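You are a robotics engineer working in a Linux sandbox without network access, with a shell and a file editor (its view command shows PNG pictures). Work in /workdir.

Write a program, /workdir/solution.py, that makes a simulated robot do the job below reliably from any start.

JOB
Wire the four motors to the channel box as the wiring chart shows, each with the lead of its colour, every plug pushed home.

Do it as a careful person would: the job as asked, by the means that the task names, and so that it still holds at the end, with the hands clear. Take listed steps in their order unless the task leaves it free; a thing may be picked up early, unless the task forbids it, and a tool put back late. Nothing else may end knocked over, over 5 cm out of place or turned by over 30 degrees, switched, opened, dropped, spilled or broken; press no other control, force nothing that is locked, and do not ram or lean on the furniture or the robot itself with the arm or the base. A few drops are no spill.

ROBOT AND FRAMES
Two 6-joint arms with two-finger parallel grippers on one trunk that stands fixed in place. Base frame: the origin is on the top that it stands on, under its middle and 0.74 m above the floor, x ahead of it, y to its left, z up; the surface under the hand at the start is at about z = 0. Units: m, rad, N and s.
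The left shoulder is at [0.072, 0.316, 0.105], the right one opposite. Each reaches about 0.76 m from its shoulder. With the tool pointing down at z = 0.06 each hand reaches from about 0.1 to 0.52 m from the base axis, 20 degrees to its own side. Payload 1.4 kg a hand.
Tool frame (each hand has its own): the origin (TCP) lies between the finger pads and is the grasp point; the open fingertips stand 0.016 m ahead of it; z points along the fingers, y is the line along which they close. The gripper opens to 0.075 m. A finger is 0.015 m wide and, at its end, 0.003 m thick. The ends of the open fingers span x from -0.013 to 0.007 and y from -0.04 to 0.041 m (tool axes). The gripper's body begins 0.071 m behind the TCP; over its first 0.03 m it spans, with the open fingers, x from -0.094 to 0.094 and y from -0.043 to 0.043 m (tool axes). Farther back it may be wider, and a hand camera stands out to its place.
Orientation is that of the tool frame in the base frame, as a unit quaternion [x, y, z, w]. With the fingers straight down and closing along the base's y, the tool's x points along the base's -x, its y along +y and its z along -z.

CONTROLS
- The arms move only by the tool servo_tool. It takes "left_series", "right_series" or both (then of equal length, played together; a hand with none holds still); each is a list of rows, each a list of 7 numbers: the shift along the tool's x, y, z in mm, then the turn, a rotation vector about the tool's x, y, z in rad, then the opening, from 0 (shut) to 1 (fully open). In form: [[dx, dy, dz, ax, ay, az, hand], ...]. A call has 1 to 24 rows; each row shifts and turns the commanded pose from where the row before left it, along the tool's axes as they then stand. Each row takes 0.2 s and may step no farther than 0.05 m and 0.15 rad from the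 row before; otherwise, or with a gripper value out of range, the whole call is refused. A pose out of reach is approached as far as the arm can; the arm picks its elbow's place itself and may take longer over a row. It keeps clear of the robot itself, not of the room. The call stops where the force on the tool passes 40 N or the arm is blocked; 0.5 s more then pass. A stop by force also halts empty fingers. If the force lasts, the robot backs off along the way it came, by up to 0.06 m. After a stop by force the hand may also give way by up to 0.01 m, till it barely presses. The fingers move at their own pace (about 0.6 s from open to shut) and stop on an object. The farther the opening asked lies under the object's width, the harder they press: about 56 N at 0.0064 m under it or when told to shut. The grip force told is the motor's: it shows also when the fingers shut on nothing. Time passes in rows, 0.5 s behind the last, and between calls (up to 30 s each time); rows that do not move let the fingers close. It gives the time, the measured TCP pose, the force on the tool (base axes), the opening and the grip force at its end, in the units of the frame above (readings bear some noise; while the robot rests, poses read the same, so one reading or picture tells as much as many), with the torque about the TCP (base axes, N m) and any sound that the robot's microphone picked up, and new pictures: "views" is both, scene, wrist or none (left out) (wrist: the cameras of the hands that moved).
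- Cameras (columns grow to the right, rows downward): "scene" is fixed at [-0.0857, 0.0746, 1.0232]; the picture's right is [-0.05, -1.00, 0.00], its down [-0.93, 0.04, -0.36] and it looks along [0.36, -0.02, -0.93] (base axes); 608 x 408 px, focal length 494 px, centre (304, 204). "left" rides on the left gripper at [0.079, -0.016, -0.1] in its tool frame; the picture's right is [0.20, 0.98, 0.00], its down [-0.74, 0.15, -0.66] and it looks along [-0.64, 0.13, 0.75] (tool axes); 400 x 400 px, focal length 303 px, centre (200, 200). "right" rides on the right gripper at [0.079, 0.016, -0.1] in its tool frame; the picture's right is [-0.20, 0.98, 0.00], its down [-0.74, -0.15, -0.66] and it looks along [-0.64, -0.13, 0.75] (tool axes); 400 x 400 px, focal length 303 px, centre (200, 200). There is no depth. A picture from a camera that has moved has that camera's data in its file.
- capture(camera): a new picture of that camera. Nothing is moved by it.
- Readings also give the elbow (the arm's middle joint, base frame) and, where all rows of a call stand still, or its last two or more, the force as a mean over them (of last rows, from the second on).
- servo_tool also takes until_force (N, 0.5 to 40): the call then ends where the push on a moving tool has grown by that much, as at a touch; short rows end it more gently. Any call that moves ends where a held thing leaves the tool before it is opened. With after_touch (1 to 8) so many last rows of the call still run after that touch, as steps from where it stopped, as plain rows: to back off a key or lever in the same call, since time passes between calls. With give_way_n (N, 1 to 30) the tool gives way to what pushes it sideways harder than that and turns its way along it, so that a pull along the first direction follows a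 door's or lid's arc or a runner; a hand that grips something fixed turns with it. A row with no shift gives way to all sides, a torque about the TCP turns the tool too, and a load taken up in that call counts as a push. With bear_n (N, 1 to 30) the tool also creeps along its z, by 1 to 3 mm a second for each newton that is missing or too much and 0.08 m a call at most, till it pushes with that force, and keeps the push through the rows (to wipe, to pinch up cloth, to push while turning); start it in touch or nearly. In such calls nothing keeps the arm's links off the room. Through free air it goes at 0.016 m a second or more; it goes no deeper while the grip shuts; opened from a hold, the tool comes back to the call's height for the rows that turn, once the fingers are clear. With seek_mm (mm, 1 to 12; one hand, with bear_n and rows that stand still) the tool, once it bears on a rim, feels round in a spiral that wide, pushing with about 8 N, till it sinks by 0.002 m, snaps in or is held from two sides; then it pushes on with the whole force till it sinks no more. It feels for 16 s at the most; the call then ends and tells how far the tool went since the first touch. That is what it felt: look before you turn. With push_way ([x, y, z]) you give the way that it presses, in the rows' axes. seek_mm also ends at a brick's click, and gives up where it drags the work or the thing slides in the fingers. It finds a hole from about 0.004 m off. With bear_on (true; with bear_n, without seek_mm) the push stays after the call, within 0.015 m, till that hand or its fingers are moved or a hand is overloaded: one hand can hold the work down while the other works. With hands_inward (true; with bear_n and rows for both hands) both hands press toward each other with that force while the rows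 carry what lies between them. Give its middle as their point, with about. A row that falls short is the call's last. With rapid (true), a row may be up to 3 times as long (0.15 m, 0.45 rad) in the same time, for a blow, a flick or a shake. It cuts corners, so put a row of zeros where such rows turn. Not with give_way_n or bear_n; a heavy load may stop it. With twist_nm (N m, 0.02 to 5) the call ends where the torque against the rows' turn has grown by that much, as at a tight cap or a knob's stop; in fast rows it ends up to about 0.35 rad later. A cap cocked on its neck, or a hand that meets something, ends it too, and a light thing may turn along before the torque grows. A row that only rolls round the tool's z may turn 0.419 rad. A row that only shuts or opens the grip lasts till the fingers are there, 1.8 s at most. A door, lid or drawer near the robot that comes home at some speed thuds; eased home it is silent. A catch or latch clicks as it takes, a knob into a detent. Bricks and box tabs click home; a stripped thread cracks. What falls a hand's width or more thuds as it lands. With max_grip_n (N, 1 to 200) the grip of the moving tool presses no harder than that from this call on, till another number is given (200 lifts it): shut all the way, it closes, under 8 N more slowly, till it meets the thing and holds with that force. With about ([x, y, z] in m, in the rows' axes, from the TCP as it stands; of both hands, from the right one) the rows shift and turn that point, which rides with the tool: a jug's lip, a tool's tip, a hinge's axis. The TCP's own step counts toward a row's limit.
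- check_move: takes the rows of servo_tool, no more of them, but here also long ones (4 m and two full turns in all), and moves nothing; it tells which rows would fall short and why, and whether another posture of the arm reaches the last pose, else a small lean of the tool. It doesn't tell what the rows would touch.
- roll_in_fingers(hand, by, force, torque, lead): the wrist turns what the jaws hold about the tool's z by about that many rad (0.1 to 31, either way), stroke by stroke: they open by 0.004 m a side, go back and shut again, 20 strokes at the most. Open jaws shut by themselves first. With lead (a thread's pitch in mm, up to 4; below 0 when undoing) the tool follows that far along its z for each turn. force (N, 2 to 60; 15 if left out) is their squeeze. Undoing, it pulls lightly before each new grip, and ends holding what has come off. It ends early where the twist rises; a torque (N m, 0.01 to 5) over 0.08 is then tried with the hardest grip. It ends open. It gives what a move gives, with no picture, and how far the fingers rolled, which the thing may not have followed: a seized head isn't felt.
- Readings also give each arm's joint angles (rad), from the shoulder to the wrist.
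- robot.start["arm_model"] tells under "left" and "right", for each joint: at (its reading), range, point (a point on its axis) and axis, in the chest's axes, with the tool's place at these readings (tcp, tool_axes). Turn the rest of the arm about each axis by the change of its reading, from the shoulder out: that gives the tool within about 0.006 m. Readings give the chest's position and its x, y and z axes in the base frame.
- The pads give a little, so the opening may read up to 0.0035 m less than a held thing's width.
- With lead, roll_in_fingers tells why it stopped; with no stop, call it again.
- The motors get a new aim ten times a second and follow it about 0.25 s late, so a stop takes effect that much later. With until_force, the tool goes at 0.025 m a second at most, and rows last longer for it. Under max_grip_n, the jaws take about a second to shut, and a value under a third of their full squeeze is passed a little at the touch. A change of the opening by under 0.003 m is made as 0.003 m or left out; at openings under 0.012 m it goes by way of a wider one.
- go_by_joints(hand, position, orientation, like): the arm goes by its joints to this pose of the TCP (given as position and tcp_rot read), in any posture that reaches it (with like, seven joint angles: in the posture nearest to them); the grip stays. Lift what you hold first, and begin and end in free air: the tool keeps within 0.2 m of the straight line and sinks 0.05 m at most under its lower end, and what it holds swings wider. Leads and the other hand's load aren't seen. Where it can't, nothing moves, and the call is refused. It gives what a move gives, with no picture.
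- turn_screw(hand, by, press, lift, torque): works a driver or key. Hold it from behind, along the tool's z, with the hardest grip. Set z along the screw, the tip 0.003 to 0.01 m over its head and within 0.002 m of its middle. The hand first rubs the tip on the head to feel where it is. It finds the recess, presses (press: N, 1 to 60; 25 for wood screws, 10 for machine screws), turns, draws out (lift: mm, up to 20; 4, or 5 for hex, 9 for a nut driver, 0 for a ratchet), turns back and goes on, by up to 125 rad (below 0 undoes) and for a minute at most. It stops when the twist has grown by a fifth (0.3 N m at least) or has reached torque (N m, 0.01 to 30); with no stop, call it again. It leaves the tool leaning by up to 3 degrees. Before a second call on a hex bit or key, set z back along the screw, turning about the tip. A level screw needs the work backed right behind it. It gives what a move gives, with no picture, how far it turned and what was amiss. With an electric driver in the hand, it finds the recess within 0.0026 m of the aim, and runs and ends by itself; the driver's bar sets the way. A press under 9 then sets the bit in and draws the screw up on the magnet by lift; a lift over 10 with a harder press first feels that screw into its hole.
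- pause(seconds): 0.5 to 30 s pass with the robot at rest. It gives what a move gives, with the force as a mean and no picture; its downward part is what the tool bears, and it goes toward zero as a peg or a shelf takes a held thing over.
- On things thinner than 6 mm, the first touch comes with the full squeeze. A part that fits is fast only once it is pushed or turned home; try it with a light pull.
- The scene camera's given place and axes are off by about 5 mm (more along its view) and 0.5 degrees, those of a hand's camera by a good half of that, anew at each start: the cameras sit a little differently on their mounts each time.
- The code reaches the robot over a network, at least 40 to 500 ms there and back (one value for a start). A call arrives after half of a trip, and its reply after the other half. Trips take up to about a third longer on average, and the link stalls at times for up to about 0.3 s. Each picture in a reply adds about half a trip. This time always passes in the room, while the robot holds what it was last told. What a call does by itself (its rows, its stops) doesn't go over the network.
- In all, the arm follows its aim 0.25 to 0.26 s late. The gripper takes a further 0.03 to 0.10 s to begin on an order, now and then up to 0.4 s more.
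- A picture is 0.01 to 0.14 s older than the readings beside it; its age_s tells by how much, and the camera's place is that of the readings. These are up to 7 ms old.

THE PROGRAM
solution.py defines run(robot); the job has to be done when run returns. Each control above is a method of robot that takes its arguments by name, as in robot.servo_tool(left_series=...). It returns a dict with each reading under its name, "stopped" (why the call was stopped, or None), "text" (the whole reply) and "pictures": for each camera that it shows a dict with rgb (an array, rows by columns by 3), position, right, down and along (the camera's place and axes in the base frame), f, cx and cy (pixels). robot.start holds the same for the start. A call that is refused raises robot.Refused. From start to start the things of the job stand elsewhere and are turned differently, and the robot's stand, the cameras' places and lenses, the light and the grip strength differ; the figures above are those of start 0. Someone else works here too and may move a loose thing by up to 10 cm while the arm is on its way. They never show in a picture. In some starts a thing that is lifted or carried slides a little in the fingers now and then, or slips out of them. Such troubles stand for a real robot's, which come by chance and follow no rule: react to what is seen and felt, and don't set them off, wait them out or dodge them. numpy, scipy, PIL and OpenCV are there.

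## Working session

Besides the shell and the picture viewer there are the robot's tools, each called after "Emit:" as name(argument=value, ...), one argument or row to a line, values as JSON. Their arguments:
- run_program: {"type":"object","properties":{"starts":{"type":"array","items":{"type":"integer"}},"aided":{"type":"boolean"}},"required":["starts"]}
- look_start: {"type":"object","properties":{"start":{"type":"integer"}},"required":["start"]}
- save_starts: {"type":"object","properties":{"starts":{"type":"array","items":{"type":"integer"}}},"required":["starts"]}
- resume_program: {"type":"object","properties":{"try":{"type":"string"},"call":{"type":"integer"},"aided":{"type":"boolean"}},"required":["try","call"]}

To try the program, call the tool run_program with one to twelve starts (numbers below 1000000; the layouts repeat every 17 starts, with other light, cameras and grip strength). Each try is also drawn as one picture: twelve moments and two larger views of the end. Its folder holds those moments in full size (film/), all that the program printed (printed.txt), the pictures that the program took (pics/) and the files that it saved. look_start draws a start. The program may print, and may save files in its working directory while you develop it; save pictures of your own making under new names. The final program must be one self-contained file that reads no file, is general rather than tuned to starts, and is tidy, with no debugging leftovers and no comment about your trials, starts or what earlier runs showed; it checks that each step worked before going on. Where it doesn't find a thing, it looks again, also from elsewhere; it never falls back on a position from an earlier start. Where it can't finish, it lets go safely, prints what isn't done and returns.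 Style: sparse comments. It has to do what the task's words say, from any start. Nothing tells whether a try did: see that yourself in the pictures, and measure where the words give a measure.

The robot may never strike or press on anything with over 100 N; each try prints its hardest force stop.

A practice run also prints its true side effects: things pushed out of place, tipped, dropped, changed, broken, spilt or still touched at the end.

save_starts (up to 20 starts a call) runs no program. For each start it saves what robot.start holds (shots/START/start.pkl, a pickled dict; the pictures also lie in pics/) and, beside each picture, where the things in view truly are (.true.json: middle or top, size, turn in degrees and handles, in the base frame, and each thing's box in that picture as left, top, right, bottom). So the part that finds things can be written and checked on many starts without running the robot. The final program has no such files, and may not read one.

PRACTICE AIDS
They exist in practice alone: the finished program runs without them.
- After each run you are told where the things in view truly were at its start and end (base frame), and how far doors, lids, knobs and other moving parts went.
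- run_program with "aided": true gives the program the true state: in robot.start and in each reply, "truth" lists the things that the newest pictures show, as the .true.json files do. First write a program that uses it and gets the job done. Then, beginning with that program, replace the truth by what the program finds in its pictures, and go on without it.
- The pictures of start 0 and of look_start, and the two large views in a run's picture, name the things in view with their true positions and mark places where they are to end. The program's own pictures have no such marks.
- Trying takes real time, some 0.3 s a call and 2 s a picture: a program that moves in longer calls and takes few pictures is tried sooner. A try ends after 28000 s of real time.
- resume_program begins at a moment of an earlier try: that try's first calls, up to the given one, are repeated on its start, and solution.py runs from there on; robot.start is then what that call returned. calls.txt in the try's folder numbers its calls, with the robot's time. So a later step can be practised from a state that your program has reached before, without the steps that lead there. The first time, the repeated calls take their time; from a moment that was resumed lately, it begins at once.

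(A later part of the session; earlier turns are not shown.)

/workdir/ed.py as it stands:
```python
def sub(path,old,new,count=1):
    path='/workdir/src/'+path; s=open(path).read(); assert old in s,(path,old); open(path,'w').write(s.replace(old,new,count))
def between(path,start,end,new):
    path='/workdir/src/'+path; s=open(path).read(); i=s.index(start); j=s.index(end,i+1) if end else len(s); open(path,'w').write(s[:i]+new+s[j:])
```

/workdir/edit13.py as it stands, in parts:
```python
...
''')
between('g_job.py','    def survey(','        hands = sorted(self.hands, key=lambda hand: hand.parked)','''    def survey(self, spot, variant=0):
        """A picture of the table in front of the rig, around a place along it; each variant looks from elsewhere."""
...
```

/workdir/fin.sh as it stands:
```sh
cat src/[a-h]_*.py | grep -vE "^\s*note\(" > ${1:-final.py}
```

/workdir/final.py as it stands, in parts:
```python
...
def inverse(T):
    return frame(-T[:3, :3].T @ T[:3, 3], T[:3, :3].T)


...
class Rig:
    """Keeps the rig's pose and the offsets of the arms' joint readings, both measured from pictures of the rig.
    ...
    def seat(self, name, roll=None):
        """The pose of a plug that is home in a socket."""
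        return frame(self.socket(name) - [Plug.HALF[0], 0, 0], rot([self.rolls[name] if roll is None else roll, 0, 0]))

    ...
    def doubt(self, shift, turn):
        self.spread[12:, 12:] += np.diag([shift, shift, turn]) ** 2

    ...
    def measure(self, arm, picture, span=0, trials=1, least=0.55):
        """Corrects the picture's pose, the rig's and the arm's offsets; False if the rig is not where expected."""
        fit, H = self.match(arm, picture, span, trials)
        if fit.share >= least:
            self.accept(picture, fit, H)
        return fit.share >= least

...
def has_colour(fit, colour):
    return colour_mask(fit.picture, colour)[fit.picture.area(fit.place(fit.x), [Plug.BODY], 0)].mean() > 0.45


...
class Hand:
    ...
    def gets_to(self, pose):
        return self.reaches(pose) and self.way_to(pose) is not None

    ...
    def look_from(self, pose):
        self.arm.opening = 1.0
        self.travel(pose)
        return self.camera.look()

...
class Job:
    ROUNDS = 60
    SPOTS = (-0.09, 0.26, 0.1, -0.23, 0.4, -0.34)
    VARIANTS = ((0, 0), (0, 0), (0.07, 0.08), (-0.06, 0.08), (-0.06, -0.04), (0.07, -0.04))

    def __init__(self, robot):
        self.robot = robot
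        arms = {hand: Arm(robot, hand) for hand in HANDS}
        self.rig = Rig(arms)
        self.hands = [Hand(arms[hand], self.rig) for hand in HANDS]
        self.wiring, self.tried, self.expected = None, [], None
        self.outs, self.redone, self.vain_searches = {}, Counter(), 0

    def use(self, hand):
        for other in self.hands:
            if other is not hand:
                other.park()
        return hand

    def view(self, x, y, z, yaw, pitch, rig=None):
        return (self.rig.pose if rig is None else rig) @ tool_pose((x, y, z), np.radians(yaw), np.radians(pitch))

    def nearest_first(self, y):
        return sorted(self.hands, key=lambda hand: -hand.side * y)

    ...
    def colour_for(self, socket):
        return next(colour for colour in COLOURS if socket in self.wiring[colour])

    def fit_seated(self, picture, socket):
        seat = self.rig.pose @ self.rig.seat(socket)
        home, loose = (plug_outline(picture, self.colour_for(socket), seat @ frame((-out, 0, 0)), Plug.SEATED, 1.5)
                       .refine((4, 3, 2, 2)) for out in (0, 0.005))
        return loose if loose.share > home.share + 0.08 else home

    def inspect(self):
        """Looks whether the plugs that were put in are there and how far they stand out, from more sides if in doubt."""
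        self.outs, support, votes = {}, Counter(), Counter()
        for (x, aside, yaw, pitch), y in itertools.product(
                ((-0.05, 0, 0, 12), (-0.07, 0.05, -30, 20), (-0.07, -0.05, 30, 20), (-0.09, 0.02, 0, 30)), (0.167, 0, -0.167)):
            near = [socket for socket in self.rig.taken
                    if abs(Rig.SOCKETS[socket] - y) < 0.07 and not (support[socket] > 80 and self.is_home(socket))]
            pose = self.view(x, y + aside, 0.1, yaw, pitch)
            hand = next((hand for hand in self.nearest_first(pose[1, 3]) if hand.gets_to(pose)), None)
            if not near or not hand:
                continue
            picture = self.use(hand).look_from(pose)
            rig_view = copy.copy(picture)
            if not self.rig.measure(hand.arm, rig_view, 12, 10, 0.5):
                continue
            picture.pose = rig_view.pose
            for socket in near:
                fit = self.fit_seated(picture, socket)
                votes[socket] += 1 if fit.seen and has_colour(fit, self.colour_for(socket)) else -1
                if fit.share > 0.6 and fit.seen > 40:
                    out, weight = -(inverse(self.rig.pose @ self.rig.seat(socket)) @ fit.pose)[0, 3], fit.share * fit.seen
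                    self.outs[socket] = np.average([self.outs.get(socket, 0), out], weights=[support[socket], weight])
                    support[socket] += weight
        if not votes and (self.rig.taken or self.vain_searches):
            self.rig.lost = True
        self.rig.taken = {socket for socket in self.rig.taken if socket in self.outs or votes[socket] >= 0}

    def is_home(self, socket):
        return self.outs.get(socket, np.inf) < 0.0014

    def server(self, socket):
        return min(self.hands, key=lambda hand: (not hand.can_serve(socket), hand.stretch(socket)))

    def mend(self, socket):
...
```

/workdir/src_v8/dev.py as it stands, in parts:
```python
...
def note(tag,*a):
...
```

```bash
cd /workdir && cat src/f_hand.py
```

```text
# ---------------------------------------------------------------- what a hand does

def grasp_pose(turn, pitch):
    """The tool's pose in a plug's frame, with the fingertips as low as the plug's underside."""
    height = 0.0167 * np.cos(pitch) + 0.0057 * np.sin(pitch) - Plug.HALF[2]
    return flat(0, 0, 0, turn) @ tool_pose((-0.025 * np.sin(pitch), 0, height), 0, pitch)


class Hand:
    # Turn, pitch and most twist of the hand on a plug. Only the first suits a socket; the others lay a plug elsewhere.
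    STYLES = ((0, np.pi / 6, 0.3), (np.pi, np.pi / 6, 0.3), (0, 0.1, 0.6), (np.pi, 0.1, 0.6))
    GRASP = grasp_pose(*STYLES[0][:2])
    HALF_OPEN = 0.4
    FINGERTIPS = np.array([(0.0057, 0.016, 0.0166), (0.0057, -0.016, 0.0166)])
    SHAPE = np.vstack([*finger_parts(0.03), corners((-0.055, -0.058, -0.1), (0.03, 0.058, -0.071)),
                       corners((0.06, -0.035, -0.125), (0.1, 0.035, -0.08)), (0.11, 0, -0.13)])
    # Points of the left hand, each with the distance that the robot keeps between it and the arm's own upright axis.
    BULGES = np.array([(0.052, -0.022, -0.168, 0.073), (0.104, -0.014, -0.122, 0.062),
                       (-0.003, 0.05, -0.045, 0.086), (-0.003, -0.05, -0.045, 0.086)])
    FIRM, SLID = (0.0025, 0.0002, 0.0005, 0.01, 0.04, 0.006), (0.005, 0.0002, 0.002, 0.01, 0.15, 0.006)
    STANDOFF, HANG = 0.0045, 0.43
    ASIDES = 0.0015 * np.array([(0, 0), (0, 0), (0, 0), (0, 1), (0, -1), (1, 0), (-1, 0), (0, 0)])
    PUSHES = (4, 7, 10, 13, 15, 17, 18, 19, 20, 21, 22)

    def __init__(self, arm, rig):
        self.arm, self.rig, self.camera = arm, rig, HandCamera(arm, arm.robot.start)
        self.side = np.sign(arm.kin.base[1])
        out = np.radians(40) * (self.side > 0)
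        self.rest = tool_pose(arm.kin.base * [1, 1, 0] + apply(flat(0, 0, 0.18, out), (0.27, 0, 0)), out, 0.35)
        self.parked, self.calibrated, self.table = False, False, 0.002
        self.held, self.gripped, self.colour = None, None, None

    def clear(self, pose):
        """Whether the hand stays off the rig, the chart behind it and the robot's own feet."""
        points, (x, y, _) = apply(pose, self.SHAPE), self.arm.kin.base
        bulges = apply(pose, self.BULGES[:, :3] * [1, self.side, 1])
        if ((np.linalg.norm(bulges[:, :2] - (x, y), axis=1) < self.BULGES[:, 3]).any()
                or np.linalg.norm(points[:, :2], axis=1).min() < 0.06
                or np.linalg.norm(points[:, :2] - (x, -y), axis=1).min() < 0.135):
            return False
        if not self.rig.known:
            return True
        x, y, z = apply(inverse(self.rig.pose), points).T
        on_rig = (abs(y) < 0.255) & ((x > -0.003) & (z < 0.058) | (x > 0.025) & (z < 0.1))
        return not (on_rig | (x > 0.08 + 0.3 * z)).any()

    def reaches(self, pose, margin=0.08):
        return self.clear(pose) and self.arm.kin.margin(self.arm.joints_for(pose)) > margin

    def grasp_for(self, plug, style=STYLES[0], margin=0.09):
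        """A grasp of a lying plug that the arm reaches, or None. The closing fingers take out its twist."""
        turn, pitch, most = style
        if self.rig.hems_in(plug):
            return None
        for twist in sorted(np.arange(-most, most + 0.01, 0.15), key=abs):
            grasp = grasp_pose(turn + twist, pitch)
            if all(self.reaches(level(plug, height) @ grasp, margin) for height in (0, 0.045)):
                return grasp
        return None

    def can_grasp(self, plug, style=STYLES[0]):
        return self.grasp_for(plug, style) is not None

    def before(self, socket, gap, held=None, aside=(0, 0), roll=None):
        """The tool's pose that puts the held plug's tip this far before a socket."""
        plug = self.rig.pose @ shifted(self.rig.seat(socket, roll), [Plug.HALF[0] - Plug.TIP[0] - gap, *aside])
        return plug @ (self.GRASP if held is None else inverse(held))

    def roll_for(self, socket):
        """The least lean toward its own side with which the hand reaches a socket, or None."""
        for roll in -self.side * np.arange(0, 0.5, 0.075):
            if all(self.reaches(shifted(self.before(socket, gap, roll=roll), height * UP), margin)
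                   for gap, height, margin in ((-0.009, 0, 0.2), (-0.009, 0.035, 0.12), (0.03, 0.03, 0.09))):
                return roll
        return None

    def can_serve(self, socket):
        return self.roll_for(socket) is not None

    def stretch(self, socket):
        """How far a socket lies beyond the range in which the arm moves finely."""
        return max(0.0, np.linalg.norm(apply(self.rig.pose, self.rig.socket(socket)) - self.arm.kin.base) - 0.42)

    def aloft(self, place, height):
        """A pose high over a place, or a little inward of it, with the hand pointing outward; None if there is none."""
        out = place[:2] - self.arm.kin.base[:2]
        poses = (tool_pose((*(place[:2] - shift * out / np.linalg.norm(out)), height), np.arctan2(out[1], out[0]), pitch)
                 for shift in (0, 0.04, -0.04, -0.08) for pitch in (0.5, 0.8, 1.1, 1.4))
        return next(filter(self.reaches, poses), None)

    def laying(self, place):
        """The tool's poses that set a hanging plug on the table and draw it straight to lie at place, or None."""
        stops = [self.aloft(apply(place, (along, 0, 0)), height) for along, height in ((0.08, self.HANG), (-0.22, 0.25))]
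        return None if any(stop is None for stop in stops) else stops

    def leg(self, start, end, seed, step):
        """Joint readings from start to end, on a straight line or else by the joints; None if something is in the way."""
        arm, last = self.arm, self.arm.joints_for(end)
        paths = [arm.line(start, end, seed, step)]
        if arm.kin.margin(last) > 0.03:
            paths.append(list(np.linspace(seed, last, int(abs(last - seed).max() / (2.5 * step)) + 2)[1:]))
        for path in filter(None, paths):
            poses = [arm.kin.pose(q + arm.offset) for q in path[1:-1]]
            if all(self.clear(pose) and pose[2, 3] > min(start[2, 3], end[2, 3]) - 0.02 for pose in poses):
                return path
        return None

    def route(self, stops, step):
        path = [self.arm.q]
        for start, end in zip(stops, stops[1:]):
            leg = [] if np.allclose(start, end) else self.leg(start, end, path[-1], step)
            if leg is None:
                return None
            path += leg
        return path[1:]

    def way_to(self, goal, height=0.1, step=0.035):
        """A route up, across and down, or None; if need be the hand turns or swings round further out."""
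        arm, base = self.arm, self.arm.kin.base
        ends = [self.raised(pose, height) for pose in (arm.pose, goal)]
        detours = [[]]
        for share in (1, 0.5, 0):
            out = (ends[1] * share + ends[0] * (1 - share))[:3, 3] - base
            place = apply(flat(base[0], base[1], height + 0.01, np.arctan2(out[1], out[0])), (0.24, 0, 0))
            detours.append([frame(place, end[:3, :3]) for end in ends])
        wide, last = arm.joints_for(self.rest), arm.joints_for(goal)
        if last is not None:
            detours.append([arm.kin.pose(np.r_[q[0], wide[1:5], q[5]] + arm.offset) for q in (arm.q, last)])
        paths = (self.route([arm.pose, ends[0], *detour, ends[1], goal], step) for detour in detours)
        return next((path for path in paths if path is not None), None)

    def gets_to(self, pose):
        return self.reaches(pose) and self.way_to(pose) is not None

    def travel(self, goal, height=0.1, step=0.035):
        arm, start, path = self.arm, self.arm.q, self.way_to(goal, height, step)
        if path is None:
            raise Setback("no free way was found")
        self.parked = False
        if path and not arm.follow(path):
            reached = np.linalg.norm(np.array(path) - arm.q, axis=1).argmin()
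            arm.follow([start, *path[:reached]][::-1])
            raise Setback("the arm was stopped on its way")

    def raised(self, pose, height):
        """The pose lifted to a height, or as near to it as the arm can."""
        for rise in np.arange(height - pose[2, 3], 0, -0.015):
            if self.reaches(shifted(pose, rise * UP), 0.04):
                return shifted(pose, rise * UP)
        return pose

    def park(self):
        if self.parked:
            return
        arm = self.arm
        try:
            self.travel(self.rest, 0.13)
        except Setback:
            rest = arm.joints_for(self.rest)
            for turn in (0, 0.15, 0.3):
                up = arm.q + [turn * np.sign(rest[0] - arm.q[0]), -0.25, 0, 0, 0, 0]
                if arm.follow([*np.linspace(arm.q, up, 5)[1:], *np.linspace(up, rest, 25)[1:]]):
                    break
            else:
                raise
        arm.anchor()
        self.parked = True

    def look_from(self, pose):
        self.arm.opening = 1.0
        self.travel(pose)
        return self.camera.look()

    def touch_down(self, goal):
        """Sinks till the hand is held up; True if that is by the table, whose height is then noted."""
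        arm = self.arm
        arm.move(shifted(goal, 0.002 * UP), 0.005, learn=False)
        down, sunk = np.linalg.solve(arm.kin.jacobian(arm.q + arm.offset)[1], np.r_[-0.003 * UP, 0, 0, 0]), []
        for _ in range(9):
            height = arm.pose[2, 3]
            stopped = not arm.send([arm.aim + down])
            sunk.append(height - arm.pose[2, 3])
            note('touch', arm.pose[2, 3] * 1000, sunk[-1] * 1000)
            if stopped or (len(sunk) > 1 and sunk[-1] < 0.0006 and sum(sunk) < 0.003 * len(sunk) - 0.0035):
                touched = apply(arm.pose, self.FINGERTIPS)[:, 2].min()
                arm.send([arm.aim - down * (not stopped)], rest=0)
                if touched < 0.0095:
                    self.table = max(touched, -0.006)
                return touched < 0.0095
        raise Setback("the table was not felt")

    def aim_at(self, colour, plug, errors, span, turns=(0,)):
        """Measures a lying plug anew: within the given errors, unless it clearly lies otherwise."""
        picture = self.camera.look()
        plug = shifted(plug, UP * (self.table - apply(plug, Plug.BODY)[:, 2].min()))
        near = plug_outline(picture, colour, plug, errors).search(span // 2, 12).refine((4, 3, 2, 2))
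        far = fit_lying(picture, colour, [plug @ flat(0, 0, 0, turn) for turn in turns], span)
        fit = far if far.share > max(0.75, near.share + 0.12) else near
        note('aim', fit, colour, fit is far)
        if not is_plug(fit, colour, 0.47):
            raise Setback(f"the {colour} plug is not where it was")
        return fit.pose

    def straddle(self, colour, plug, grasp):
        """Sets the open fingers on the table on both sides of a plug; gives the plug's pose."""
        arm, trim = self.arm, np.zeros(3)
        arm.move(level(plug, 0.02) @ grasp, 0.01)
        plug = self.aim_at(colour, plug, (0.003, 0.003, 0.001, 0.1, 0.05, 0.12), 16)
        for attempt in range(4):
            goal = shifted(level(plug, self.table) @ grasp, trim)
            if attempt:
                arm.move(shifted(arm.pose, 0.008 * UP), 0.005)
                arm.opening = self.HALF_OPEN
                arm.move(shifted(goal, 0.008 * UP), 0.005)
            landed = self.touch_down(goal)
            if landed:
                trim = np.clip(goal[:3, 3] - arm.pose[:3, 3], -0.006, 0.006) * [0.7, 0.7, 0]
            else:
                # A finger stands on a neighbouring plug: sweep that aside.
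                note('sweep')
                arm.set_opening(0.8)
            plug = self.aim_at(colour, plug, (0.004, 0.003, 0.0005, 0.1, 0.04, 0.1), 14)
            miss = inverse(level(plug)) @ arm.pose @ inverse(grasp)
            note('miss', self.table * 1000, miss[:3, 3] * 1000, np.degrees(bearing(miss)), np.degrees(heading(grasp)))
            if landed and abs(miss[0, 3]) < 0.0035 and abs(miss[1, 3]) < 0.005 and abs(bearing(miss)) < 0.2:
                return plug
        raise Setback(f"the fingers could not be set around the {colour} plug")

    def pick(self, colour, plug, style):
        self.arm.opening, grasp = self.HALF_OPEN, self.grasp_for(plug, style)
        for _ in range(3):
            self.travel(level(plug, 0.04) @ grasp)
            expected, plug = plug, self.aim_at(colour, plug, Plug.LYING, 30, (0, np.pi))
            grasp = self.grasp_for(plug, style, 0.06)
            if grasp is None:
                raise Setback(f"the {colour} plug lies out of this hand's reach")
            if expected[:3, 0] @ plug[:3, 0] > 0.8:
                return self.grip(colour, self.straddle(colour, plug, grasp))
        raise Setback(f"the {colour} plug is not seen clearly")

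    def grip(self, colour, plug):
        arm = self.arm
        held = inverse(arm.pose) @ plug
        arm.shut()
        if arm.gap > 0.0128:
            # A cord beside the plug was caught too: grip above it.
            arm.set_opening(self.HALF_OPEN)
            arm.move(shifted(arm.pose, 0.0045 * UP), 0.003)
            held = inverse(arm.pose) @ plug
            arm.shut()
        note('gap', arm.gap * 1000)
        if not self.grips():
            self.let_go()
            raise Setback(f"the fingers did not close on the {colour} plug")
        along, across = held[:3, 0] * [1, 0, 1] / np.hypot(held[0, 0], held[2, 0]), [0, np.sign(held[1, 1]), 0]
        self.colour = colour
        self.held = self.gripped = frame(held[:3, 3] * [1, 0, 1], np.transpose([along, across, np.cross(along, across)]))

    def grips(self):
        return 0.009 < self.arm.gap < 0.0128

    def check_grip(self):
        if not self.grips():
            raise Setback(f"the {self.colour} plug slipped out")

    def haul(self, path):
        """Takes the held plug along a route bit by bit, and back again if a cord holds the hand."""
        if path is None:
            raise Setback("no free way was found")
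        arm, passed = self.arm, [self.arm.q]
        for q in path:
            free = arm.follow([q], rest=0)
            note('haul', arm.pose[:3, 3] * 1000, arm.load(q))
            self.check_grip()
            if not free or np.linalg.norm(arm.load(q)) > 7.5:
                arm.follow(passed[::-1])
                raise Setback(f"a cord holds the {self.colour} plug back")
            passed.append(q)

    def carry(self, goal):
        self.haul(self.way_to(goal, 0.07, 0.025))

    def lay_out(self, places):
        """Lifts the whole lead clear of the others by the held plug and lays its other plug down; tells at which place."""
        start = self.arm.pose
        for place in places:
            stops = [start, self.raised(start, 0.12), self.aloft(start[:3, 3], self.HANG), *self.laying(place)]
            path = self.route([stop for stop in stops if stop is not None], 0.03)
            if path:
                note('place', place[:2, 3] * 1000, np.degrees(bearing(place)))
                self.haul(path)
                return place
        return None

    def put_down(self, plug):
        goal = level(plug) @ inverse(self.held)
        goal = shifted(goal, UP * (self.table - apply(goal, self.FINGERTIPS)[:, 2].min()))
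        self.carry(shifted(goal, 0.015 * UP))
        self.touch_down(goal)
        self.let_go()

    def put_back(self):
        """Lays the held plug down where it is, clear of the rig."""
        plug = inverse(self.rig.pose) @ self.arm.pose @ self.held
        self.put_down(self.rig.pose @ flat(min(plug[0, 3], -0.08), plug[1, 3], 0, bearing(plug)))

    def tug(self, stops):
        """Pinches a lying cord with the tool at the first stop and takes it to the others in turn."""
        arm = self.arm
        arm.opening = self.HALF_OPEN
        self.travel(shifted(stops[0], 0.03 * UP))
        self.touch_down(shifted(stops[0], self.table * UP))
        try:
            arm.shut()
            for stop in stops:
                note('tug', arm.gap * 1000)
                if not 0.0005 < arm.gap < 0.0045:
                    raise Setback("the fingers did not keep hold of the cord")
                arm.move(shifted(stop, 0.012 * UP), 0.01)
        finally:
            self.let_go()

    def let_go(self):
        arm = self.arm
        arm.set_opening(self.HALF_OPEN)
        self.held = None
        inward = (arm.kin.base - arm.pose[:3, 3]) * [0.02, 0.02, 0]
        for k in range(3):
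            path = arm.line(arm.pose, shifted(arm.pose, 0.035 * UP + k * inward), arm.q, 0.012)
            if path and arm.follow(path):
                return

    def measure_plug(self, picture):
        """Corrects where the plug sits in the fingers."""
        view = copy.copy(picture)
        for colour in COLOURS:
            if colour not in ("black", self.colour):
                view.free = view.free * (1 - cv2.dilate(colour_mask(picture, colour).astype(np.uint8), disc(2)))
        if self.colour == "black":
            holes = [cone((0, Rig.SOCKET_RADIUS)) + self.rig.socket(name) for name in Rig.SOCKETS]
            view.cover(inverse(picture.pose) @ self.rig.pose, holes, 2)
        expected = picture.pose @ inverse(self.camera.mount) @ self.gripped
        firm = plug_outline(view, self.colour, expected, self.FIRM, 1.5).refine((3, 2, 2))
        slid = plug_outline(view, self.colour, expected, self.SLID, 1.5).search(14, 24).refine((4, 3, 2, 2))
        note('held', firm, self.colour)
        note('slid', slid, self.colour)
        if slid.share > max(0.8, firm.share + 0.15) and slid.seen > 0.7 * firm.seen:
            self.held = self.gripped = self.camera.mount @ slid.place(slid.x)
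        elif firm.share > 0.55 and firm.seen > 20:
            self.held = self.camera.mount @ firm.place(firm.x)

    def sight(self, span=8):
        """Measures the held plug and the rig in one picture; gives what the arm's own pose then lacks."""
        picture = self.camera.look()
        self.check_grip()
        rig_view = copy.copy(picture)
        rig_view.cover(inverse(self.camera.mount) @ self.held, Plug.PARTS, 4)
        if not self.rig.measure(self.arm, rig_view, span, 8, 0.45):
            self.rig.lost = True
            raise Setback("the rig is not where it was")
        picture.pose = rig_view.pose
        self.measure_plug(picture)
        return picture.pose @ inverse(self.arm.pose @ self.camera.mount)

    def run_up(self, goal, trim, beyond=0.0):
        """Backs off and comes up to the goal in one go, so that no joint sticks; gives the joints' miss."""
        arm, end = self.arm, self.arm.joints_for(goal)
        if arm.kin.margin(end) < 0.02:
            raise Setback(f"the {self.colour} plug sits askew in the fingers")
        forward = np.linalg.solve(arm.kin.jacobian(end + arm.offset)[1], np.r_[self.rig.pose[:3, 0], 0, 0, 0])
        side = np.where(forward > 0, 1, -1)
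        run = side * np.maximum(abs(forward) * 0.011, 0.7 * Arm.FRICTION)
        lead = side * (arm.band[1] - arm.band[0]) / 2
        start, last = end + arm.band.mean(0) - run, end + arm.band.mean(0) + lead + trim
        back = np.where(side * (arm.q - end + run) > 0, -lead, lead)
        aims = [start + back, start + back, start + lead + trim, last - forward * 0.004, last]
        if not arm.send(aims + [last + forward * beyond] * (beyond > 0)):
            raise Setback("the arm was stopped")
        return end - arm.q

    def tip_error(self, socket, aside, lack):
        """From the held plug's tip to where it is aimed on the socket's mouth, in the rig's axes."""
        tip = apply(inverse(self.rig.pose) @ lack @ self.arm.pose @ self.held, Plug.TIP)
        return self.rig.socket(socket) + [0, *aside] - tip

    def line_up(self, socket, aside, lack):
        """Practises the last stretch till the plug's tip arrives on the socket's axis, then sets it in."""
        trim, errors = np.zeros(6), []
        for attempt in range(7):
            miss = self.run_up(inverse(lack) @ self.before(socket, self.STANDOFF, self.held, aside), trim)
            trim += np.clip(miss, -0.015, 0.015) * 0.7 / (1 + 0.2 * attempt)
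            if attempt == 0:
                lack = self.sight()
            note('line', self.tip_error(socket, aside, lack) * 1000)
            errors.append(self.tip_error(socket, aside, lack)[1:])
            if attempt and np.linalg.norm(errors[-1]) < 0.0005 + 0.0001 * attempt:
                break
            if attempt > 3 and np.linalg.norm(np.mean(errors[-3:], 0)) > 0.004:
                raise Setback(f"a cord holds the {self.colour} plug back")
        self.run_up(inverse(lack) @ self.before(socket, self.STANDOFF, self.held, aside), trim, self.STANDOFF + 0.003)
        note('set', self.tip_error(socket, aside, lack) * 1000)
        return max(0, self.tip_error(socket, aside, lack)[0] + 0.003)

    def push(self, lead=0.0, insist=False, sense=1):
        """Pushes (or pulls) straight with rising force, from an aim that is lead ahead; True if the plug snapped home."""
        arm, way = self.arm, sense * self.rig.pose[:3, 0]
        J = arm.kin.jacobian(arm.q + arm.offset)[1]
        forward, per_newton = np.linalg.solve(J, np.r_[way, 0, 0, 0]), way @ J[:3] / arm.STIFFNESS
        base, origin, heard = arm.aim - forward * lead, arm.pose[:3, 3], len(arm.sounds)
        force, depths = 2, [0.0]

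        def press(forces):
            free = arm.send([base + forward * depths[-1] + per_newton * f for f in forces], rest=1)
            depths.append((arm.pose[:3, 3] - origin) @ way)
            return free

        def snapped():
            return any("snap" in sound for sound in arm.sounds[heard:])

        for goal in self.PUSHES:
            free, force = press(np.linspace(force, goal, 3)[1:]), goal
            note('push', force, depths[-1] * 1000, ((arm.pose[:3, 3] - origin) @ self.rig.pose[:3, 1:3]) * 1000)
            step = depths[-1] - depths[-2]
            beside_hole = force >= 13 and depths[-1] - depths[1] < 0.00032 * force
            loose, rig_slides = step > 0.012, force >= 17 and step > 0.0028
            if snapped() or not free or loose or rig_slides or (beside_hole and not insist):
                break
        if free:
            press([0] if loose else np.linspace(force, 0, 5)[1:])
        self.rig.doubt(*((0.004, 0.015) if rig_slides and not snapped() else (0.001, 0.003)))
        return snapped()

    def back_off(self):
        self.arm.move(shifted(self.arm.pose, -0.026 * self.rig.pose[:3, 0]), 0.004)

    def insert(self, socket):
        """Puts the held plug home and lets go; False, with the plug still held, if it does not go in."""
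        arm = self.arm
        self.rig.rolls[socket] = self.roll_for(socket) or 0.0
        note('roll', self.rig.rolls[socket])
        self.carry(shifted(self.before(socket, 0.022, self.held), 0.025 * UP))
        lack = self.sight(20)
        for attempt, aside in enumerate(self.ASIDES):
            if not self.reaches(inverse(lack) @ self.before(socket, -0.008, self.held), 0.04):
                raise Setback(f"the {self.colour} plug sits askew in the fingers")
            near = inverse(lack) @ self.before(socket, 0.01, self.held, aside)
            arm.move(frame([*near[:2, 3], max(near[2, 3], arm.pose[2, 3])], near[:3, :3]), 0.008, rest=0)
            arm.move(near, 0.008)
            lead = self.line_up(socket, aside, lack)
            self.rig.taken.add(socket)
            if self.push(lead, insist=attempt == 1):
                note('result', socket, aside * 1000, True, self)
                self.let_go()
                return True
            note('result', socket, aside * 1000, False, self)
            self.back_off()
            self.check_grip()
            self.rig.taken.remove(socket)
            lack = self.sight()
        return False

    def draw_out(self, colour, socket, out=0.0):
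        """Takes hold of a plug that stands this far out of its seat and pulls it out."""
        plug = self.rig.pose @ self.rig.seat(socket) @ frame((-out, 0, 0))
        self.arm.opening = self.HALF_OPEN
        self.travel(shifted(plug @ self.GRASP, 0.035 * UP))
        for height in (0.02, 0.0):
            picture = self.camera.look()
            lack = np.eye(4)
            if self.rig.measure(self.arm, picture, 12, 8, 0.45):
                lack = picture.pose @ inverse(self.arm.pose @ self.camera.mount)
            self.arm.move(inverse(lack) @ shifted(plug @ self.GRASP, height * UP), 0.005)
        self.grip(colour, inverse(lack) @ plug)
        note('pressed', colour)
        self.push(insist=True, sense=-1)
        if self.tip_error(socket, (0, 0), self.sight(20))[0] < 0:
            self.let_go()
            raise Setback(f"the plug in socket {socket} did not come out")
        self.rig.taken.remove(socket)
```

```bash
cd /workdir && ls runs/041* | head -20; grep -h "seat\|inspect" runs/041*/*93*/out.txt 2>/dev/null | tail -60; cat lg.sh
```

```text
runs/041_start101:
calls.txt
film
film.png
fits.pkl
out.txt
pics
printed.txt
replies.txt
solution.py

runs/041_start90:
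calls.txt
film
film.png
fits.pkl
out.txt
pics
printed.txt
replies.txt
for d in runs/$1*; do echo "== $d"; grep -E -A${3:-0} --no-group-separator " (${2:-do|SETBACK|STOP|CRASH|inspect|pressed|HEARD pop|result [^ ]+ [^ ]+ [^ ]+ False})" $d/out.txt | cut -c1-${W:-130} | head -${N:-40}; done
```

```bash
cd /workdir && grep -E "seat|inspect|FAULT|SETBACK| do " runs/041_start93/out.txt | tail -40 | cut -c1-170; cat faults.py; for d in runs/041_start*; do grep -H inspect $d/out.txt | cut -c1-150; done
```

```text
26 52 do red WINCH right [293.8 99.3] 92.08 0.2666
30 71 FAULT lead [-1.5 14.0 0.0]
79 136 FAULT slide [-0.161 0.000 -0.022] [0.0 -6.3 0.0]
130 245 do green 3 left [331.8 509.3] 102.3 0.8646
209 354 do green FAN left [286.0 410.6] 71.55 0.1095
220 373 FAULT slide [-0.2 0.0 1.0] [0.0 5.0 0.0]
268 468 do blue 1 left [247.6 510.5] 88.49 0.9511
344 573 do blue LEFT left [282.4 529.4] 76.81 0.1179
411 697 do black RIGHT right [238.0 190.8] 107.8 1.247
525 892 do red 2 right [151.4 73.3] 110.4 1.439 0 to [292.2 190.5] 24.63
564 950 do red 2 left [296.9 187.6] 55.88 0.09546
610 1028 do black 4 right [166.6 114.2] 111.4 0.4676
690 1149 FAULT hang black
694 1156 SETBACK the black plug slipped out 
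699 1168 seat #226 share 1.00 seen 114 bloom 0.00 x [0.4 0.  0.1] [ 1.4 -0.4  0.9] FAN [0.438 0.028 0.069] 1
699 1168 seat #227 share 0.95 seen 120 bloom 0.00 x [ 0.5 -0.5  0.1] [-3.1 -1.7 -0. ] LEFT [0.463 -0.546 0.129] 1
701 1171 seat #229 share 0.99 seen 105 bloom 0.00 x [-0.1  0.1  0. ] [-2.   0.5  0.4] 1 [-0.073 0.058 0.047] 1
701 1171 seat #230 share 1.00 seen 114 bloom 0.00 x [0.6 0.  0.1] [-0.   0.3 -0.3] 3 [0.595 0.029 0.053] 1
701 1171 seat #231 share 0.99 seen 111 bloom 0.00 x [ 0.3 -0.1  0. ] [0.3 0.  0.7] 2 [0.307 -0.063 0.019] 1
701 1171 seat #232 share 0.26 seen 121 bloom 0.00 x [-1.5 -0.  -0.2] [-1.   2.  -0.7] 4 [-1.5 -0.0 -0.2] -1
703 1175 seat #234 share 0.93 seen 110 bloom 0.00 x [ 0.2  0.  -0. ] [ 3.4 -0.7 -0. ] RIGHT [0.207 0.011 -0.003] 1
703 1175 seat #235 share 0.99 seen 116 bloom 0.00 x [-0.2 -0.2  0.1] [-1.6 -2.5 -0.8] WINCH [-0.214 -0.224 0.063] 1
705 1178 seat #237 share 0.11 seen 45 bloom 0.00 x [ 0.6 -0.2  0.3] [-1.7  2.1  1.5] 4 [0.556 -0.177 0.316] -2
707 1183 seat #239 share 0.35 seen 117 bloom 0.00 x [-3.1 -0.7 -0.4] [-23.   -2.8   7.1] 4 [-3.1 -0.7 -0.4] -1
709 1186 seat #241 share 0.23 seen 94 bloom 0.00 x [-3.1 -0.  -0.4] [10.9  4.3 -3.4] 4 [-3.1 -0.0 -0.4] 0
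709 1186 inspect {'4': 0} {}

_run3=run
def run(robot):
    rng=np.random.default_rng(int(abs(robot.start['left_position'][0])*1e5+abs(robot.start['right_force'][1])*100+robot.start['pictures']['scene']['rgb'][::7,::7].sum()%1000))
    left={'drop':2,'slide':2,'rig':1,'lead':1,'hang':1}
    def due(kind,p):
        if left[kind] and rng.random()<p: left[kind]-=1; return True
    _haul=Hand.haul
    def haul(self,path):
        if path and due('drop',0.15):
            k=rng.integers(1,len(path)+1); _haul(self,path[:k]); note('FAULT drop',self.colour,self.arm.pose[:3,3]*1000)
            self.arm.set_opening(0.4); self.arm.set_opening(0.0); self.check_grip()
        if path and due('slide',0.15):
            d=frame((rng.uniform(-0.004,0.004),0,rng.uniform(-0.0015,0.0015)),rot([0,rng.uniform(-0.14,0.14),0])); note('FAULT slide',d[:3,3]*1000,np.degrees(rotvec(d[:3,:3])))
            self.held=self.gripped=self.gripped@d
        _haul(self,path)
    Hand.haul=haul
    _pick=Hand.pick
    def pick(self,colour,plug,style):
        if due('lead',0.2):
            d=np.r_[rng.uniform(-0.03,0.0),rng.uniform(-0.08,0.08),0]
            if self.can_grasp(shifted(plug,d),style): plug=shifted(plug,d); note('FAULT lead',d*1000)
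        _pick(self,colour,plug,style)
        if due('rig',0.2):
            d=np.array([rng.uniform(-0.04,0.015),rng.uniform(-0.08,0.08),rng.uniform(-0.05,0.05)]); self.rig.place=self.rig.place+d; note('FAULT rig',d*1000)
    Hand.pick=pick
    _push=Hand.push
    def push(self,lead=0.0,insist=False,sense=1):
        if lead and due('hang',0.15):
            self.PUSHES=(4,7,10); r=_push(self,lead,insist,sense); del self.PUSHES; note('FAULT hang',self.colour)
            self.arm.set_opening(0.4); self.arm.move(shifted(self.arm.pose,0.03*UP),0.01); self.arm.set_opening(0.0); return r
        return _push(self,lead,insist,sense)
    Hand.push=push
    _run3(robot)
runs/041_start101/out.txt:612 915 inspect {'2': -4} {}
runs/041_start101/out.txt:650 1003 inspect {} {}
runs/041_start101/out.txt:711 1138 inspect {'3': -4} {}
runs/041_start101/out.txt:1350 2344 inspect {} {}
runs/041_start90/out.txt:765 1180 inspect {} {'3': np.float64(6.0), '2': np.float64(2.0)}
runs/041_start90/out.txt:816 1260 inspect {} {'3': np.float64(5.7)}
runs/041_start90/out.txt:854 1317 inspect {} {}
runs/041_start91/out.txt:820 1375 inspect {} {'LEFT': np.float64(6.1)}
runs/041_start91/out.txt:865 1448 inspect {} {}
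runs/041_start92/out.txt:910 1444 inspect {} {'1': np.float64(7.7)}
runs/041_start92/out.txt:955 1517 inspect {} {}
runs/041_start93/out.txt:709 1186 inspect {'4': 0} {}
runs/041_start94/out.txt:790 1484 inspect {'FAN': -4} {}
runs/041_start94/out.txt:840 1575 inspect {} {}
runs/041_start95/out.txt:642 903 inspect {'2': -4} {}
runs/041_start95/out.txt:697 990 inspect {} {}
runs/041_start96/out.txt:723 1095 inspect {} {'LEFT': np.float64(5.9)}
runs/041_start96/out.txt:763 1157 inspect {} {}
runs/041_start97/out.txt:808 1242 inspect {} {}
runs/041_start98/out.txt:567 800 inspect {'2': -4} {}
runs/041_start98/out.txt:649 980 inspect {'3': -4} {}
runs/041_start98/out.txt:887 1374 inspect {} {}
```

```bash
cd /workdir && cp -r src src_v9 && cat ed.py && cat > edit15.py <<'EOF'
from ed import *
G='g_job.py'
import os
G=G if os.path.exists(G) or 'src' in open('ed.py').read() else 'src/'+G
between(G,'    def inspect(self):','    def is_home(self, socket):','''    def inspect(self):
        """Looks which plugs are in and how far they stand out, from more sides if in doubt."""
        sockets = Rig.SOCKETS if self.vain_searches else self.rig.taken
        self.outs, support, amiss, rig_seen = {}, Counter(), set(), False
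        for (x, aside, yaw, pitch), y in itertools.product(self.SEAT_VIEWS, (0.167, 0, -0.167)):
            near = [socket for socket in sockets
                    if abs(Rig.SOCKETS[socket] - y) < 0.07 and not (support[socket] > 80 and self.is_home(socket))]
            pose = self.view(x, y + aside, 0.1, yaw, pitch)
            hand = next((hand for hand in self.nearest_first(pose[1, 3]) if hand.gets_to(pose)), None)
            if not near or not hand:
                continue
            picture = self.use(hand).look_from(pose)
            rig_view = copy.copy(picture)
            if not self.rig.measure(hand.arm, rig_view, 12, 10, 0.5):
                continue
            picture.pose, rig_seen = rig_view.pose, True
            for socket in near:
                fit = self.fit_seated(picture, socket)
                coloured = fit.seen and has_colour(fit, self.colour_for(socket))
                note('seat', fit, socket, (inverse(self.rig.pose @ self.rig.seat(socket)) @ fit.pose)[:3, 3] * 1000, coloured)
                if not coloured:
                    amiss.add(socket)
                elif fit.share > 0.6 and fit.seen > 40:
                    out = -(inverse(self.rig.pose @ self.rig.seat(socket)) @ fit.pose)[0, 3]
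                    weights = [support[socket], fit.share * fit.seen]
                    self.outs[socket] = np.average([self.outs.get(socket, 0), out], weights=weights)
                    support[socket] = sum(weights)
        if sockets and not rig_seen:
            self.rig.lost = True
        note('inspect', amiss, self.rig.taken - set(self.outs), {s: round(o * 1000, 1) for s, o in self.outs.items() if not self.is_home(s)})
        self.rig.taken = (self.rig.taken - amiss) | set(self.outs)

''')
sub(G,'''(-0.06, -0.04), (0.07, -0.04))
''','''(-0.06, -0.04), (0.07, -0.04))
    SEAT_VIEWS = ((-0.05, 0, 0, 12), (-0.07, 0.05, -30, 20), (-0.07, -0.05, 30, 20), (-0.09, 0.02, 0, 30))
''')
EOF
python edit15.py; sed -n '/def inspect/,/def server/p' src/g_job.py; sh fin.sh final.py; awk 'length>120{print FNR": "length": "$0}' final.py; grep -h " seat " runs/039*/out.txt runs/04[01]*/out.txt | awk '{print ($6>0.6 && $8>40) ? "measured":"unmeasured", ($NF>0)?"pos":"neg"}' | sort | uniq -c
```

```text
def sub(path,old,new,count=1):
    path='/workdir/src/'+path; s=open(path).read(); assert old in s,(path,old); open(path,'w').write(s.replace(old,new,count))
def between(path,start,end,new):
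    path='/workdir/src/'+path; s=open(path).read(); i=s.index(start); j=s.index(end,i+1) if end else len(s); open(path,'w').write(s[:i]+new+s[j:])
    def inspect(self):
        """Looks which plugs are in and how far they stand out, from more sides if in doubt."""
        sockets = Rig.SOCKETS if self.vain_searches else self.rig.taken
        self.outs, support, amiss, rig_seen = {}, Counter(), set(), False
        for (x, aside, yaw, pitch), y in itertools.product(self.SEAT_VIEWS, (0.167, 0, -0.167)):
            near = [socket for socket in sockets
                    if abs(Rig.SOCKETS[socket] - y) < 0.07 and not (support[socket] > 80 and self.is_home(socket))]
            pose = self.view(x, y + aside, 0.1, yaw, pitch)
            hand = next((hand for hand in self.nearest_first(pose[1, 3]) if hand.gets_to(pose)), None)
            if not near or not hand:
                continue
            picture = self.use(hand).look_from(pose)
            rig_view = copy.copy(picture)
            if not self.rig.measure(hand.arm, rig_view, 12, 10, 0.5):
                continue
            picture.pose, rig_seen = rig_view.pose, True
            for socket in near:
                fit = self.fit_seated(picture, socket)
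                coloured = fit.seen and has_colour(fit, self.colour_for(socket))
                note('seat', fit, socket, (inverse(self.rig.pose @ self.rig.seat(socket)) @ fit.pose)[:3, 3] * 1000, coloured)
                if not coloured:
                    amiss.add(socket)
                elif fit.share > 0.6 and fit.seen > 40:
                    out = -(inverse(self.rig.pose @ self.rig.seat(socket)) @ fit.pose)[0, 3]
                    weights = [support[socket], fit.share * fit.seen]
                    self.outs[socket] = np.average([self.outs.get(socket, 0), out], weights=weights)
                    support[socket] = sum(weights)
        if sockets and not rig_seen:
            self.rig.lost = True
        note('inspect', amiss, self.rig.taken - set(self.outs), {s: round(o * 1000, 1) for s, o in self.outs.items() if not self.is_home(s)})
        self.rig.taken = (self.rig.taken - amiss) | set(self.outs)

    def is_home(self, socket):
        return self.outs.get(socket, np.inf) < 0.0014

    def server(self, socket):
414: 122:             J, step = np.c_[(self.slopes(points, uv) * normals[..., None]).sum(1), np.ones(len(uv))], np.zeros(len(prior))
467: 121:     SOCKETS = {"FAN": 0.205, "LEFT": 0.13, "1": 0.06, "2": 0.02, "3": -0.02, "4": -0.06, "RIGHT": -0.13, "WINCH": -0.205}
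503: 122:             rows.extend([*(a + (b - a) * t), *(b - a), *bright, error, -1] for t in np.arange(1, count + 1) / (count + 1))
528: 123:         uv, along, bright = (picture.pixels(apply(T, rows[:, :3] + 1e-4 * way)) for way in (0, rows[:, 3:6], rows[:, 6:9]))
683: 125:         rough = [plug_outline(picture, colour, flat(*points[k], yaw), (0.003, 0.003, 1e-4, 1e-3, 1e-3, 1.0)).search(span, 30)
685: 125:         fit = fit_lying(picture, colour, [fit.pose @ flat(0, 0, 0, turn) for fit in rough for turn in (0, np.pi)], span // 2)
832: 121:         poses = (tool_pose((*(place[:2] - shift * out / np.linalg.norm(out)), height), np.arctan2(out[1], out[0]), pitch)
838: 121:         stops = [self.aloft(apply(place, (along, 0, 0)), height) for along, height in ((0.08, self.HANG), (-0.22, 0.25))]
842: 122:         """Joint readings from start to end, on a straight line or else by the joints; None if something is in the way."""
997: 121:         self.held = self.gripped = frame(held[:3, 3] * [1, 0, 1], np.transpose([along, across, np.cross(along, across)]))
1023: 123:         """Lifts the whole lead clear of the others by the held plug and lays its other plug down; tells at which place."""
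1138: 122:         """Pushes (or pulls) straight with rising force, from an aim that is lead ahead; True if the plug snapped home."""
1252: 125:                 for hand, (aside, yaw, height) in itertools.product(self.nearest_first(y), ((0.1, -20, 0.13), (0, 0, 0.15))):
1319: 121:         anchors = [apply(self.rig.pose, self.rig.socket(name)) for name in self.wiring[colour] if name in self.rig.taken]
1321: 124:         for x, y, yaw in itertools.product(np.arange(-0.19, -0.06, 0.03), np.arange(-5, 6) * 0.03, np.arange(-4, 5) * 0.45):
1326: 121:                 cost = (np.linalg.norm(step) - 0.4 * step @ place[:3, 0] + 0.04 * abs(yaw) + 5 * crowding(place, *things)
1351: 123:         for radius, angle, turn in itertools.product((0.21, 0.24, 0.27), np.arange(1.85, 3.2, 0.1), (-0.9, -0.6, -0.3, 0)):
1352: 129:             place = self.rig.pose @ flat(radius * np.cos(angle), start + side * radius * np.sin(angle), 0, side * (angle + turn))
1372: 145:             spanning = (other for other in COLOURS if min(ends := [Rig.SOCKETS[name] for name in self.wiring[other]]) < low and max(ends) > high)
1393: 127:                         found.append(Move(trouble + extra + depth + hand.stretch(socket), colour, plug, socket, hand, picture))
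1415: 127:             if self.drag(spot, [[-back * spot[:3, 0] - np.clip(off, -0.1, 0.1) * self.rig.pose[:3, 0]] for back, off in offs]):
1454: 127:         for radius, angle, turn in itertools.product(np.arange(0.28, 0.2, -0.02), (2.2, 2.5, 1.95, 2.8, 3.1), (0, -0.3, -0.6)):
1455: 129:             place = self.rig.pose @ flat(radius * np.cos(angle), start + side * radius * np.sin(angle), 0, side * (angle + turn))
1464: 123:         """Looks along the table till an easy move shows, or everywhere, and makes the best one; False if there is none."""
      1 measured neg
    421 measured pos
     31 unmeasured neg
     33 unmeasured pos
```

```bash
cd /workdir && grep -H " seat " runs/039*/out.txt runs/04[01]*/out.txt | awk '!($6>0.6 && $8>40) || $NF<=0' | sed 's/bloom.*\] \([A-Z0-9]*\) \[/\1 [/' | cut -c6-120
```

```text
040_start81/out.txt:678 948 seat #140 share 0.09 seen 112 2 [-2.1 0.8 0.0] 0.08929 0.09091
040_start81/out.txt:684 963 seat #148 share 0.08 seen 97 2 [-2.7 -0.4 -0.0] 0.08247 0.08333
040_start81/out.txt:686 967 seat #150 share 0.07 seen 90 2 [-1.9 0.0 -0.1] 0.06667 0.06593
040_start81/out.txt:688 970 seat #152 share 0.12 seen 82 2 [-3.0 0.9 -0.2] 0.122 0.1205
040_start81/out.txt:740 1065 seat #174 share 0.21 seen 106 1 [-1.0 0.4 0.1] 0.2075 0.1682
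040_start81/out.txt:746 1080 seat #181 share 0.12 seen 102 1 [-2.4 -0.7 -0.0] 0.1176 0.1154
040_start81/out.txt:748 1084 seat #183 share 0.30 seen 61 1 [-1.0 -0.8 -1.1] 0.2951 0.2623
040_start81/out.txt:750 1088 seat #185 share 0.24 seen 87 1 [-2.6 0.8 0.0] 0.2414 0.2333
040_start81/out.txt:1428 2330 seat #410 share 0.11 seen 105 1 [-1.4 0.8 0.3] 0.1143 0.1091
040_start81/out.txt:1434 2345 seat #417 share 0.28 seen 93 1 [1.2 -1.7 0.3] 0.2796 0.125
040_start81/out.txt:1436 2349 seat #419 share 0.21 seen 58 1 [-1.2 -0.3 -0.4] 0.2069 0.2034
040_start81/out.txt:1438 2353 seat #421 share 0.37 seen 82 1 [-2.0 1.1 0.2] 0.3659 0.3372
040_start81/out.txt:1593 2617 seat #467 share 0.06 seen 103 1 [-2.1 0.3 0.0] 0.05825 0.06542
040_start81/out.txt:1599 2632 seat #474 share 0.29 seen 98 1 [-1.6 -1.7 0.2] 0.2857 0.2476
040_start81/out.txt:1601 2636 seat #476 share 0.14 seen 50 1 [-1.2 -0.1 -0.2] 0.14 0.1458
040_start81/out.txt:1603 2640 seat #478 share 0.13 seen 90 1 [-3.2 0.5 -0.1] 0.1333 0.1222
040_start81/out.txt:1703 2804 seat #509 share 0.10 seen 108 1 [-2.0 0.4 0.1] 0.1019 0.1009
040_start81/out.txt:1709 2820 seat #516 share 0.29 seen 97 1 [-1.3 -1.6 0.2] 0.2887 0.2264
040_start81/out.txt:1711 2824 seat #518 share 0.23 seen 52 1 [-1.0 0.2 0.1] 0.2308 0.2364
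040_start81/out.txt:1713 2827 seat #520 share 0.14 seen 87 1 [-3.1 0.6 -0.1] 0.1379 0.1222
040_start83/out.txt:931 1566 seat #290 share 0.10 seen 117 RIGHT [-2.8 1.1 -0.0] 0.1026 0.09836
040_start83/out.txt:933 1570 seat #293 share 0.11 seen 111 RIGHT [-2.9 0.0 -0.2] 0.1081 0.1071
040_start83/out.txt:935 1574 seat #295 share 0.17 seen 63 RIGHT [-2.5 0.4 0.2] 0.1746 0.2097
040_start83/out.txt:937 1578 seat #297 share 0.18 seen 95 RIGHT [-4.9 -0.8 -0.5] 0.1789 0.1613
040_start84/out.txt:737 1077 seat #174 share 0.15 seen 110 2 [-2.6 0.1 -0.0] 0.1455 0.1261
040_start84/out.txt:743 1092 seat #182 share 0.14 seen 96 2 [-3.4 -0.2 -0.2] 0.1354 0.125
040_start84/out.txt:745 1096 seat #184 share 0.00 seen 89 2 [-0.000 -0.000 0.000] 0 0.03093
040_start84/out.txt:747 1100 seat #186 share 0.21 seen 86 2 [-5.4 0.9 -0.6] 0.2093 0.186
040_start88/out.txt:716 1118 seat #243 share 0.15 seen 112 2 [-2.3 -1.3 0.1] 0.1518 0.1545
040_start88/out.txt:720 1125 seat #250 share 0.03 seen 97 2 [-2.1 -0.1 -0.1] 0.03093 0.03158
040_start88/out.txt:722 1129 seat #252 share 0.31 seen 93 2 [-2.2 -1.1 -0.5] 0.3118 0.3053
040_start88/out.txt:724 1133 seat #254 share 0.17 seen 83 2 [-4.4 -0.1 -0.5] 0.1687 0.1882
040_start89/out.txt:919 1626 seat #294 share 0.00 seen 116 WINCH [-0.000 0.000 0.000] 0 0
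040_start89/out.txt:921 1630 seat #297 share 0.00 seen 58 WINCH [-0.000 0.000 0.000] 0 0
040_start89/out.txt:924 1639 seat #299 share 0.00 seen 108 WINCH [-0.000 -0.000 0.000] 0 0.009009
040_start89/out.txt:927 1647 seat #301 share 0.00 seen 84 WINCH [-0.000 -0.000 -0.000] 0 0
041_start101/out.txt:602 891 seat #137 share 0.05 seen 110 2 [-1.5 0.1 -0.1] -1
041_start101/out.txt:608 907 seat #145 share 0.16 seen 100 2 [-2.5 0.1 -0.4] -2
041_start101/out.txt:610 911 seat #147 share 0.10 seen 92 2 [-1.0 -0.6 -0.5] -3
041_start101/out.txt:612 915 seat #149 share 0.10 seen 84 2 [-3.8 0.8 -0.5] -4
041_start101/out.txt:701 1115 seat #191 share 0.09 seen 112 3 [1.9 -0.9 0.1] -1
041_start101/out.txt:707 1130 seat #198 share 0.13 seen 95 3 [1.8 1.2 -0.8] -2
041_start101/out.txt:709 1134 seat #200 share 0.00 seen 103 3 [0.000 -0.000 0.000] -3
041_start101/out.txt:711 1138 seat #202 share 0.14 seen 92 3 [-2.1 -0.1 -0.2] -4
041_start91/out.txt:816 1366 seat #234 share 0.97 seen 64 LEFT [-6.0 0.0 -0.4] 0
041_start93/out.txt:701 1171 seat #232 share 0.26 seen 121 4 [-1.5 -0.0 -0.2] -1
041_start93/out.txt:705 1178 seat #237 share 0.11 seen 45 4 [0.556 -0.177 0.316] -2
041_start93/out.txt:707 1183 seat #239 share 0.35 seen 117 4 [-3.1 -0.7 -0.4] -1
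041_start93/out.txt:709 1186 seat #241 share 0.23 seen 94 4 [-3.1 -0.0 -0.4] 0
041_start94/out.txt:778 1454 seat #205 share 0.00 seen 118 FAN [0.000 0.000 0.000] -1
041_start94/out.txt:786 1475 seat #216 share 0.00 seen 105 FAN [-0.000 0.000 0.000] -2
041_start94/out.txt:788 1480 seat #218 share 0.00 seen 91 FAN [0.000 0.000 -0.000] -3
041_start94/out.txt:790 1484 seat #220 share 0.00 seen 88 FAN [0.000 0.000 -0.000] -4
041_start95/out.txt:634 888 seat #133 share 0.00 seen 116 2 [0.000 0.000 0.000] -1
041_start95/out.txt:638 895 seat #140 share 0.03 seen 104 2 [-1.6 -0.0 -0.1] -2
041_start95/out.txt:640 900 seat #142 share 0.00 seen 94 2 [0.000 0.000 0.000] -3
041_start95/out.txt:642 903 seat #144 share 0.01 seen 85 2 [-2.3 -0.6 -0.4] -4
041_start98/out.txt:557 777 seat #128 share 0.16 seen 111 2 [-3.2 1.3 0.2] -1
041_start98/out.txt:563 792 seat #136 share 0.17 seen 103 2 [-4.7 -0.3 -0.1] -2
041_start98/out.txt:565 796 seat #138 share 0.02 seen 95 2 [-1.7 -0.2 -0.3] -3
041_start98/out.txt:567 800 seat #140 share 0.14 seen 94 2 [-2.5 0.6 -0.1] -4
041_start98/out.txt:639 958 seat #172 share 0.00 seen 108 3 [-0.000 -0.000 0.000] -1
041_start98/out.txt:645 972 seat #178 share 0.00 seen 83 3 [-0.000 0.000 0.000] -2
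041_start98/out.txt:647 977 seat #180 share 0.02 seen 101 3 [0.065 0.115 0.087] -3
041_start98/out.txt:649 980 seat #182 share 0.00 seen 87 3 [-0.000 -0.000 0.000] -4
```

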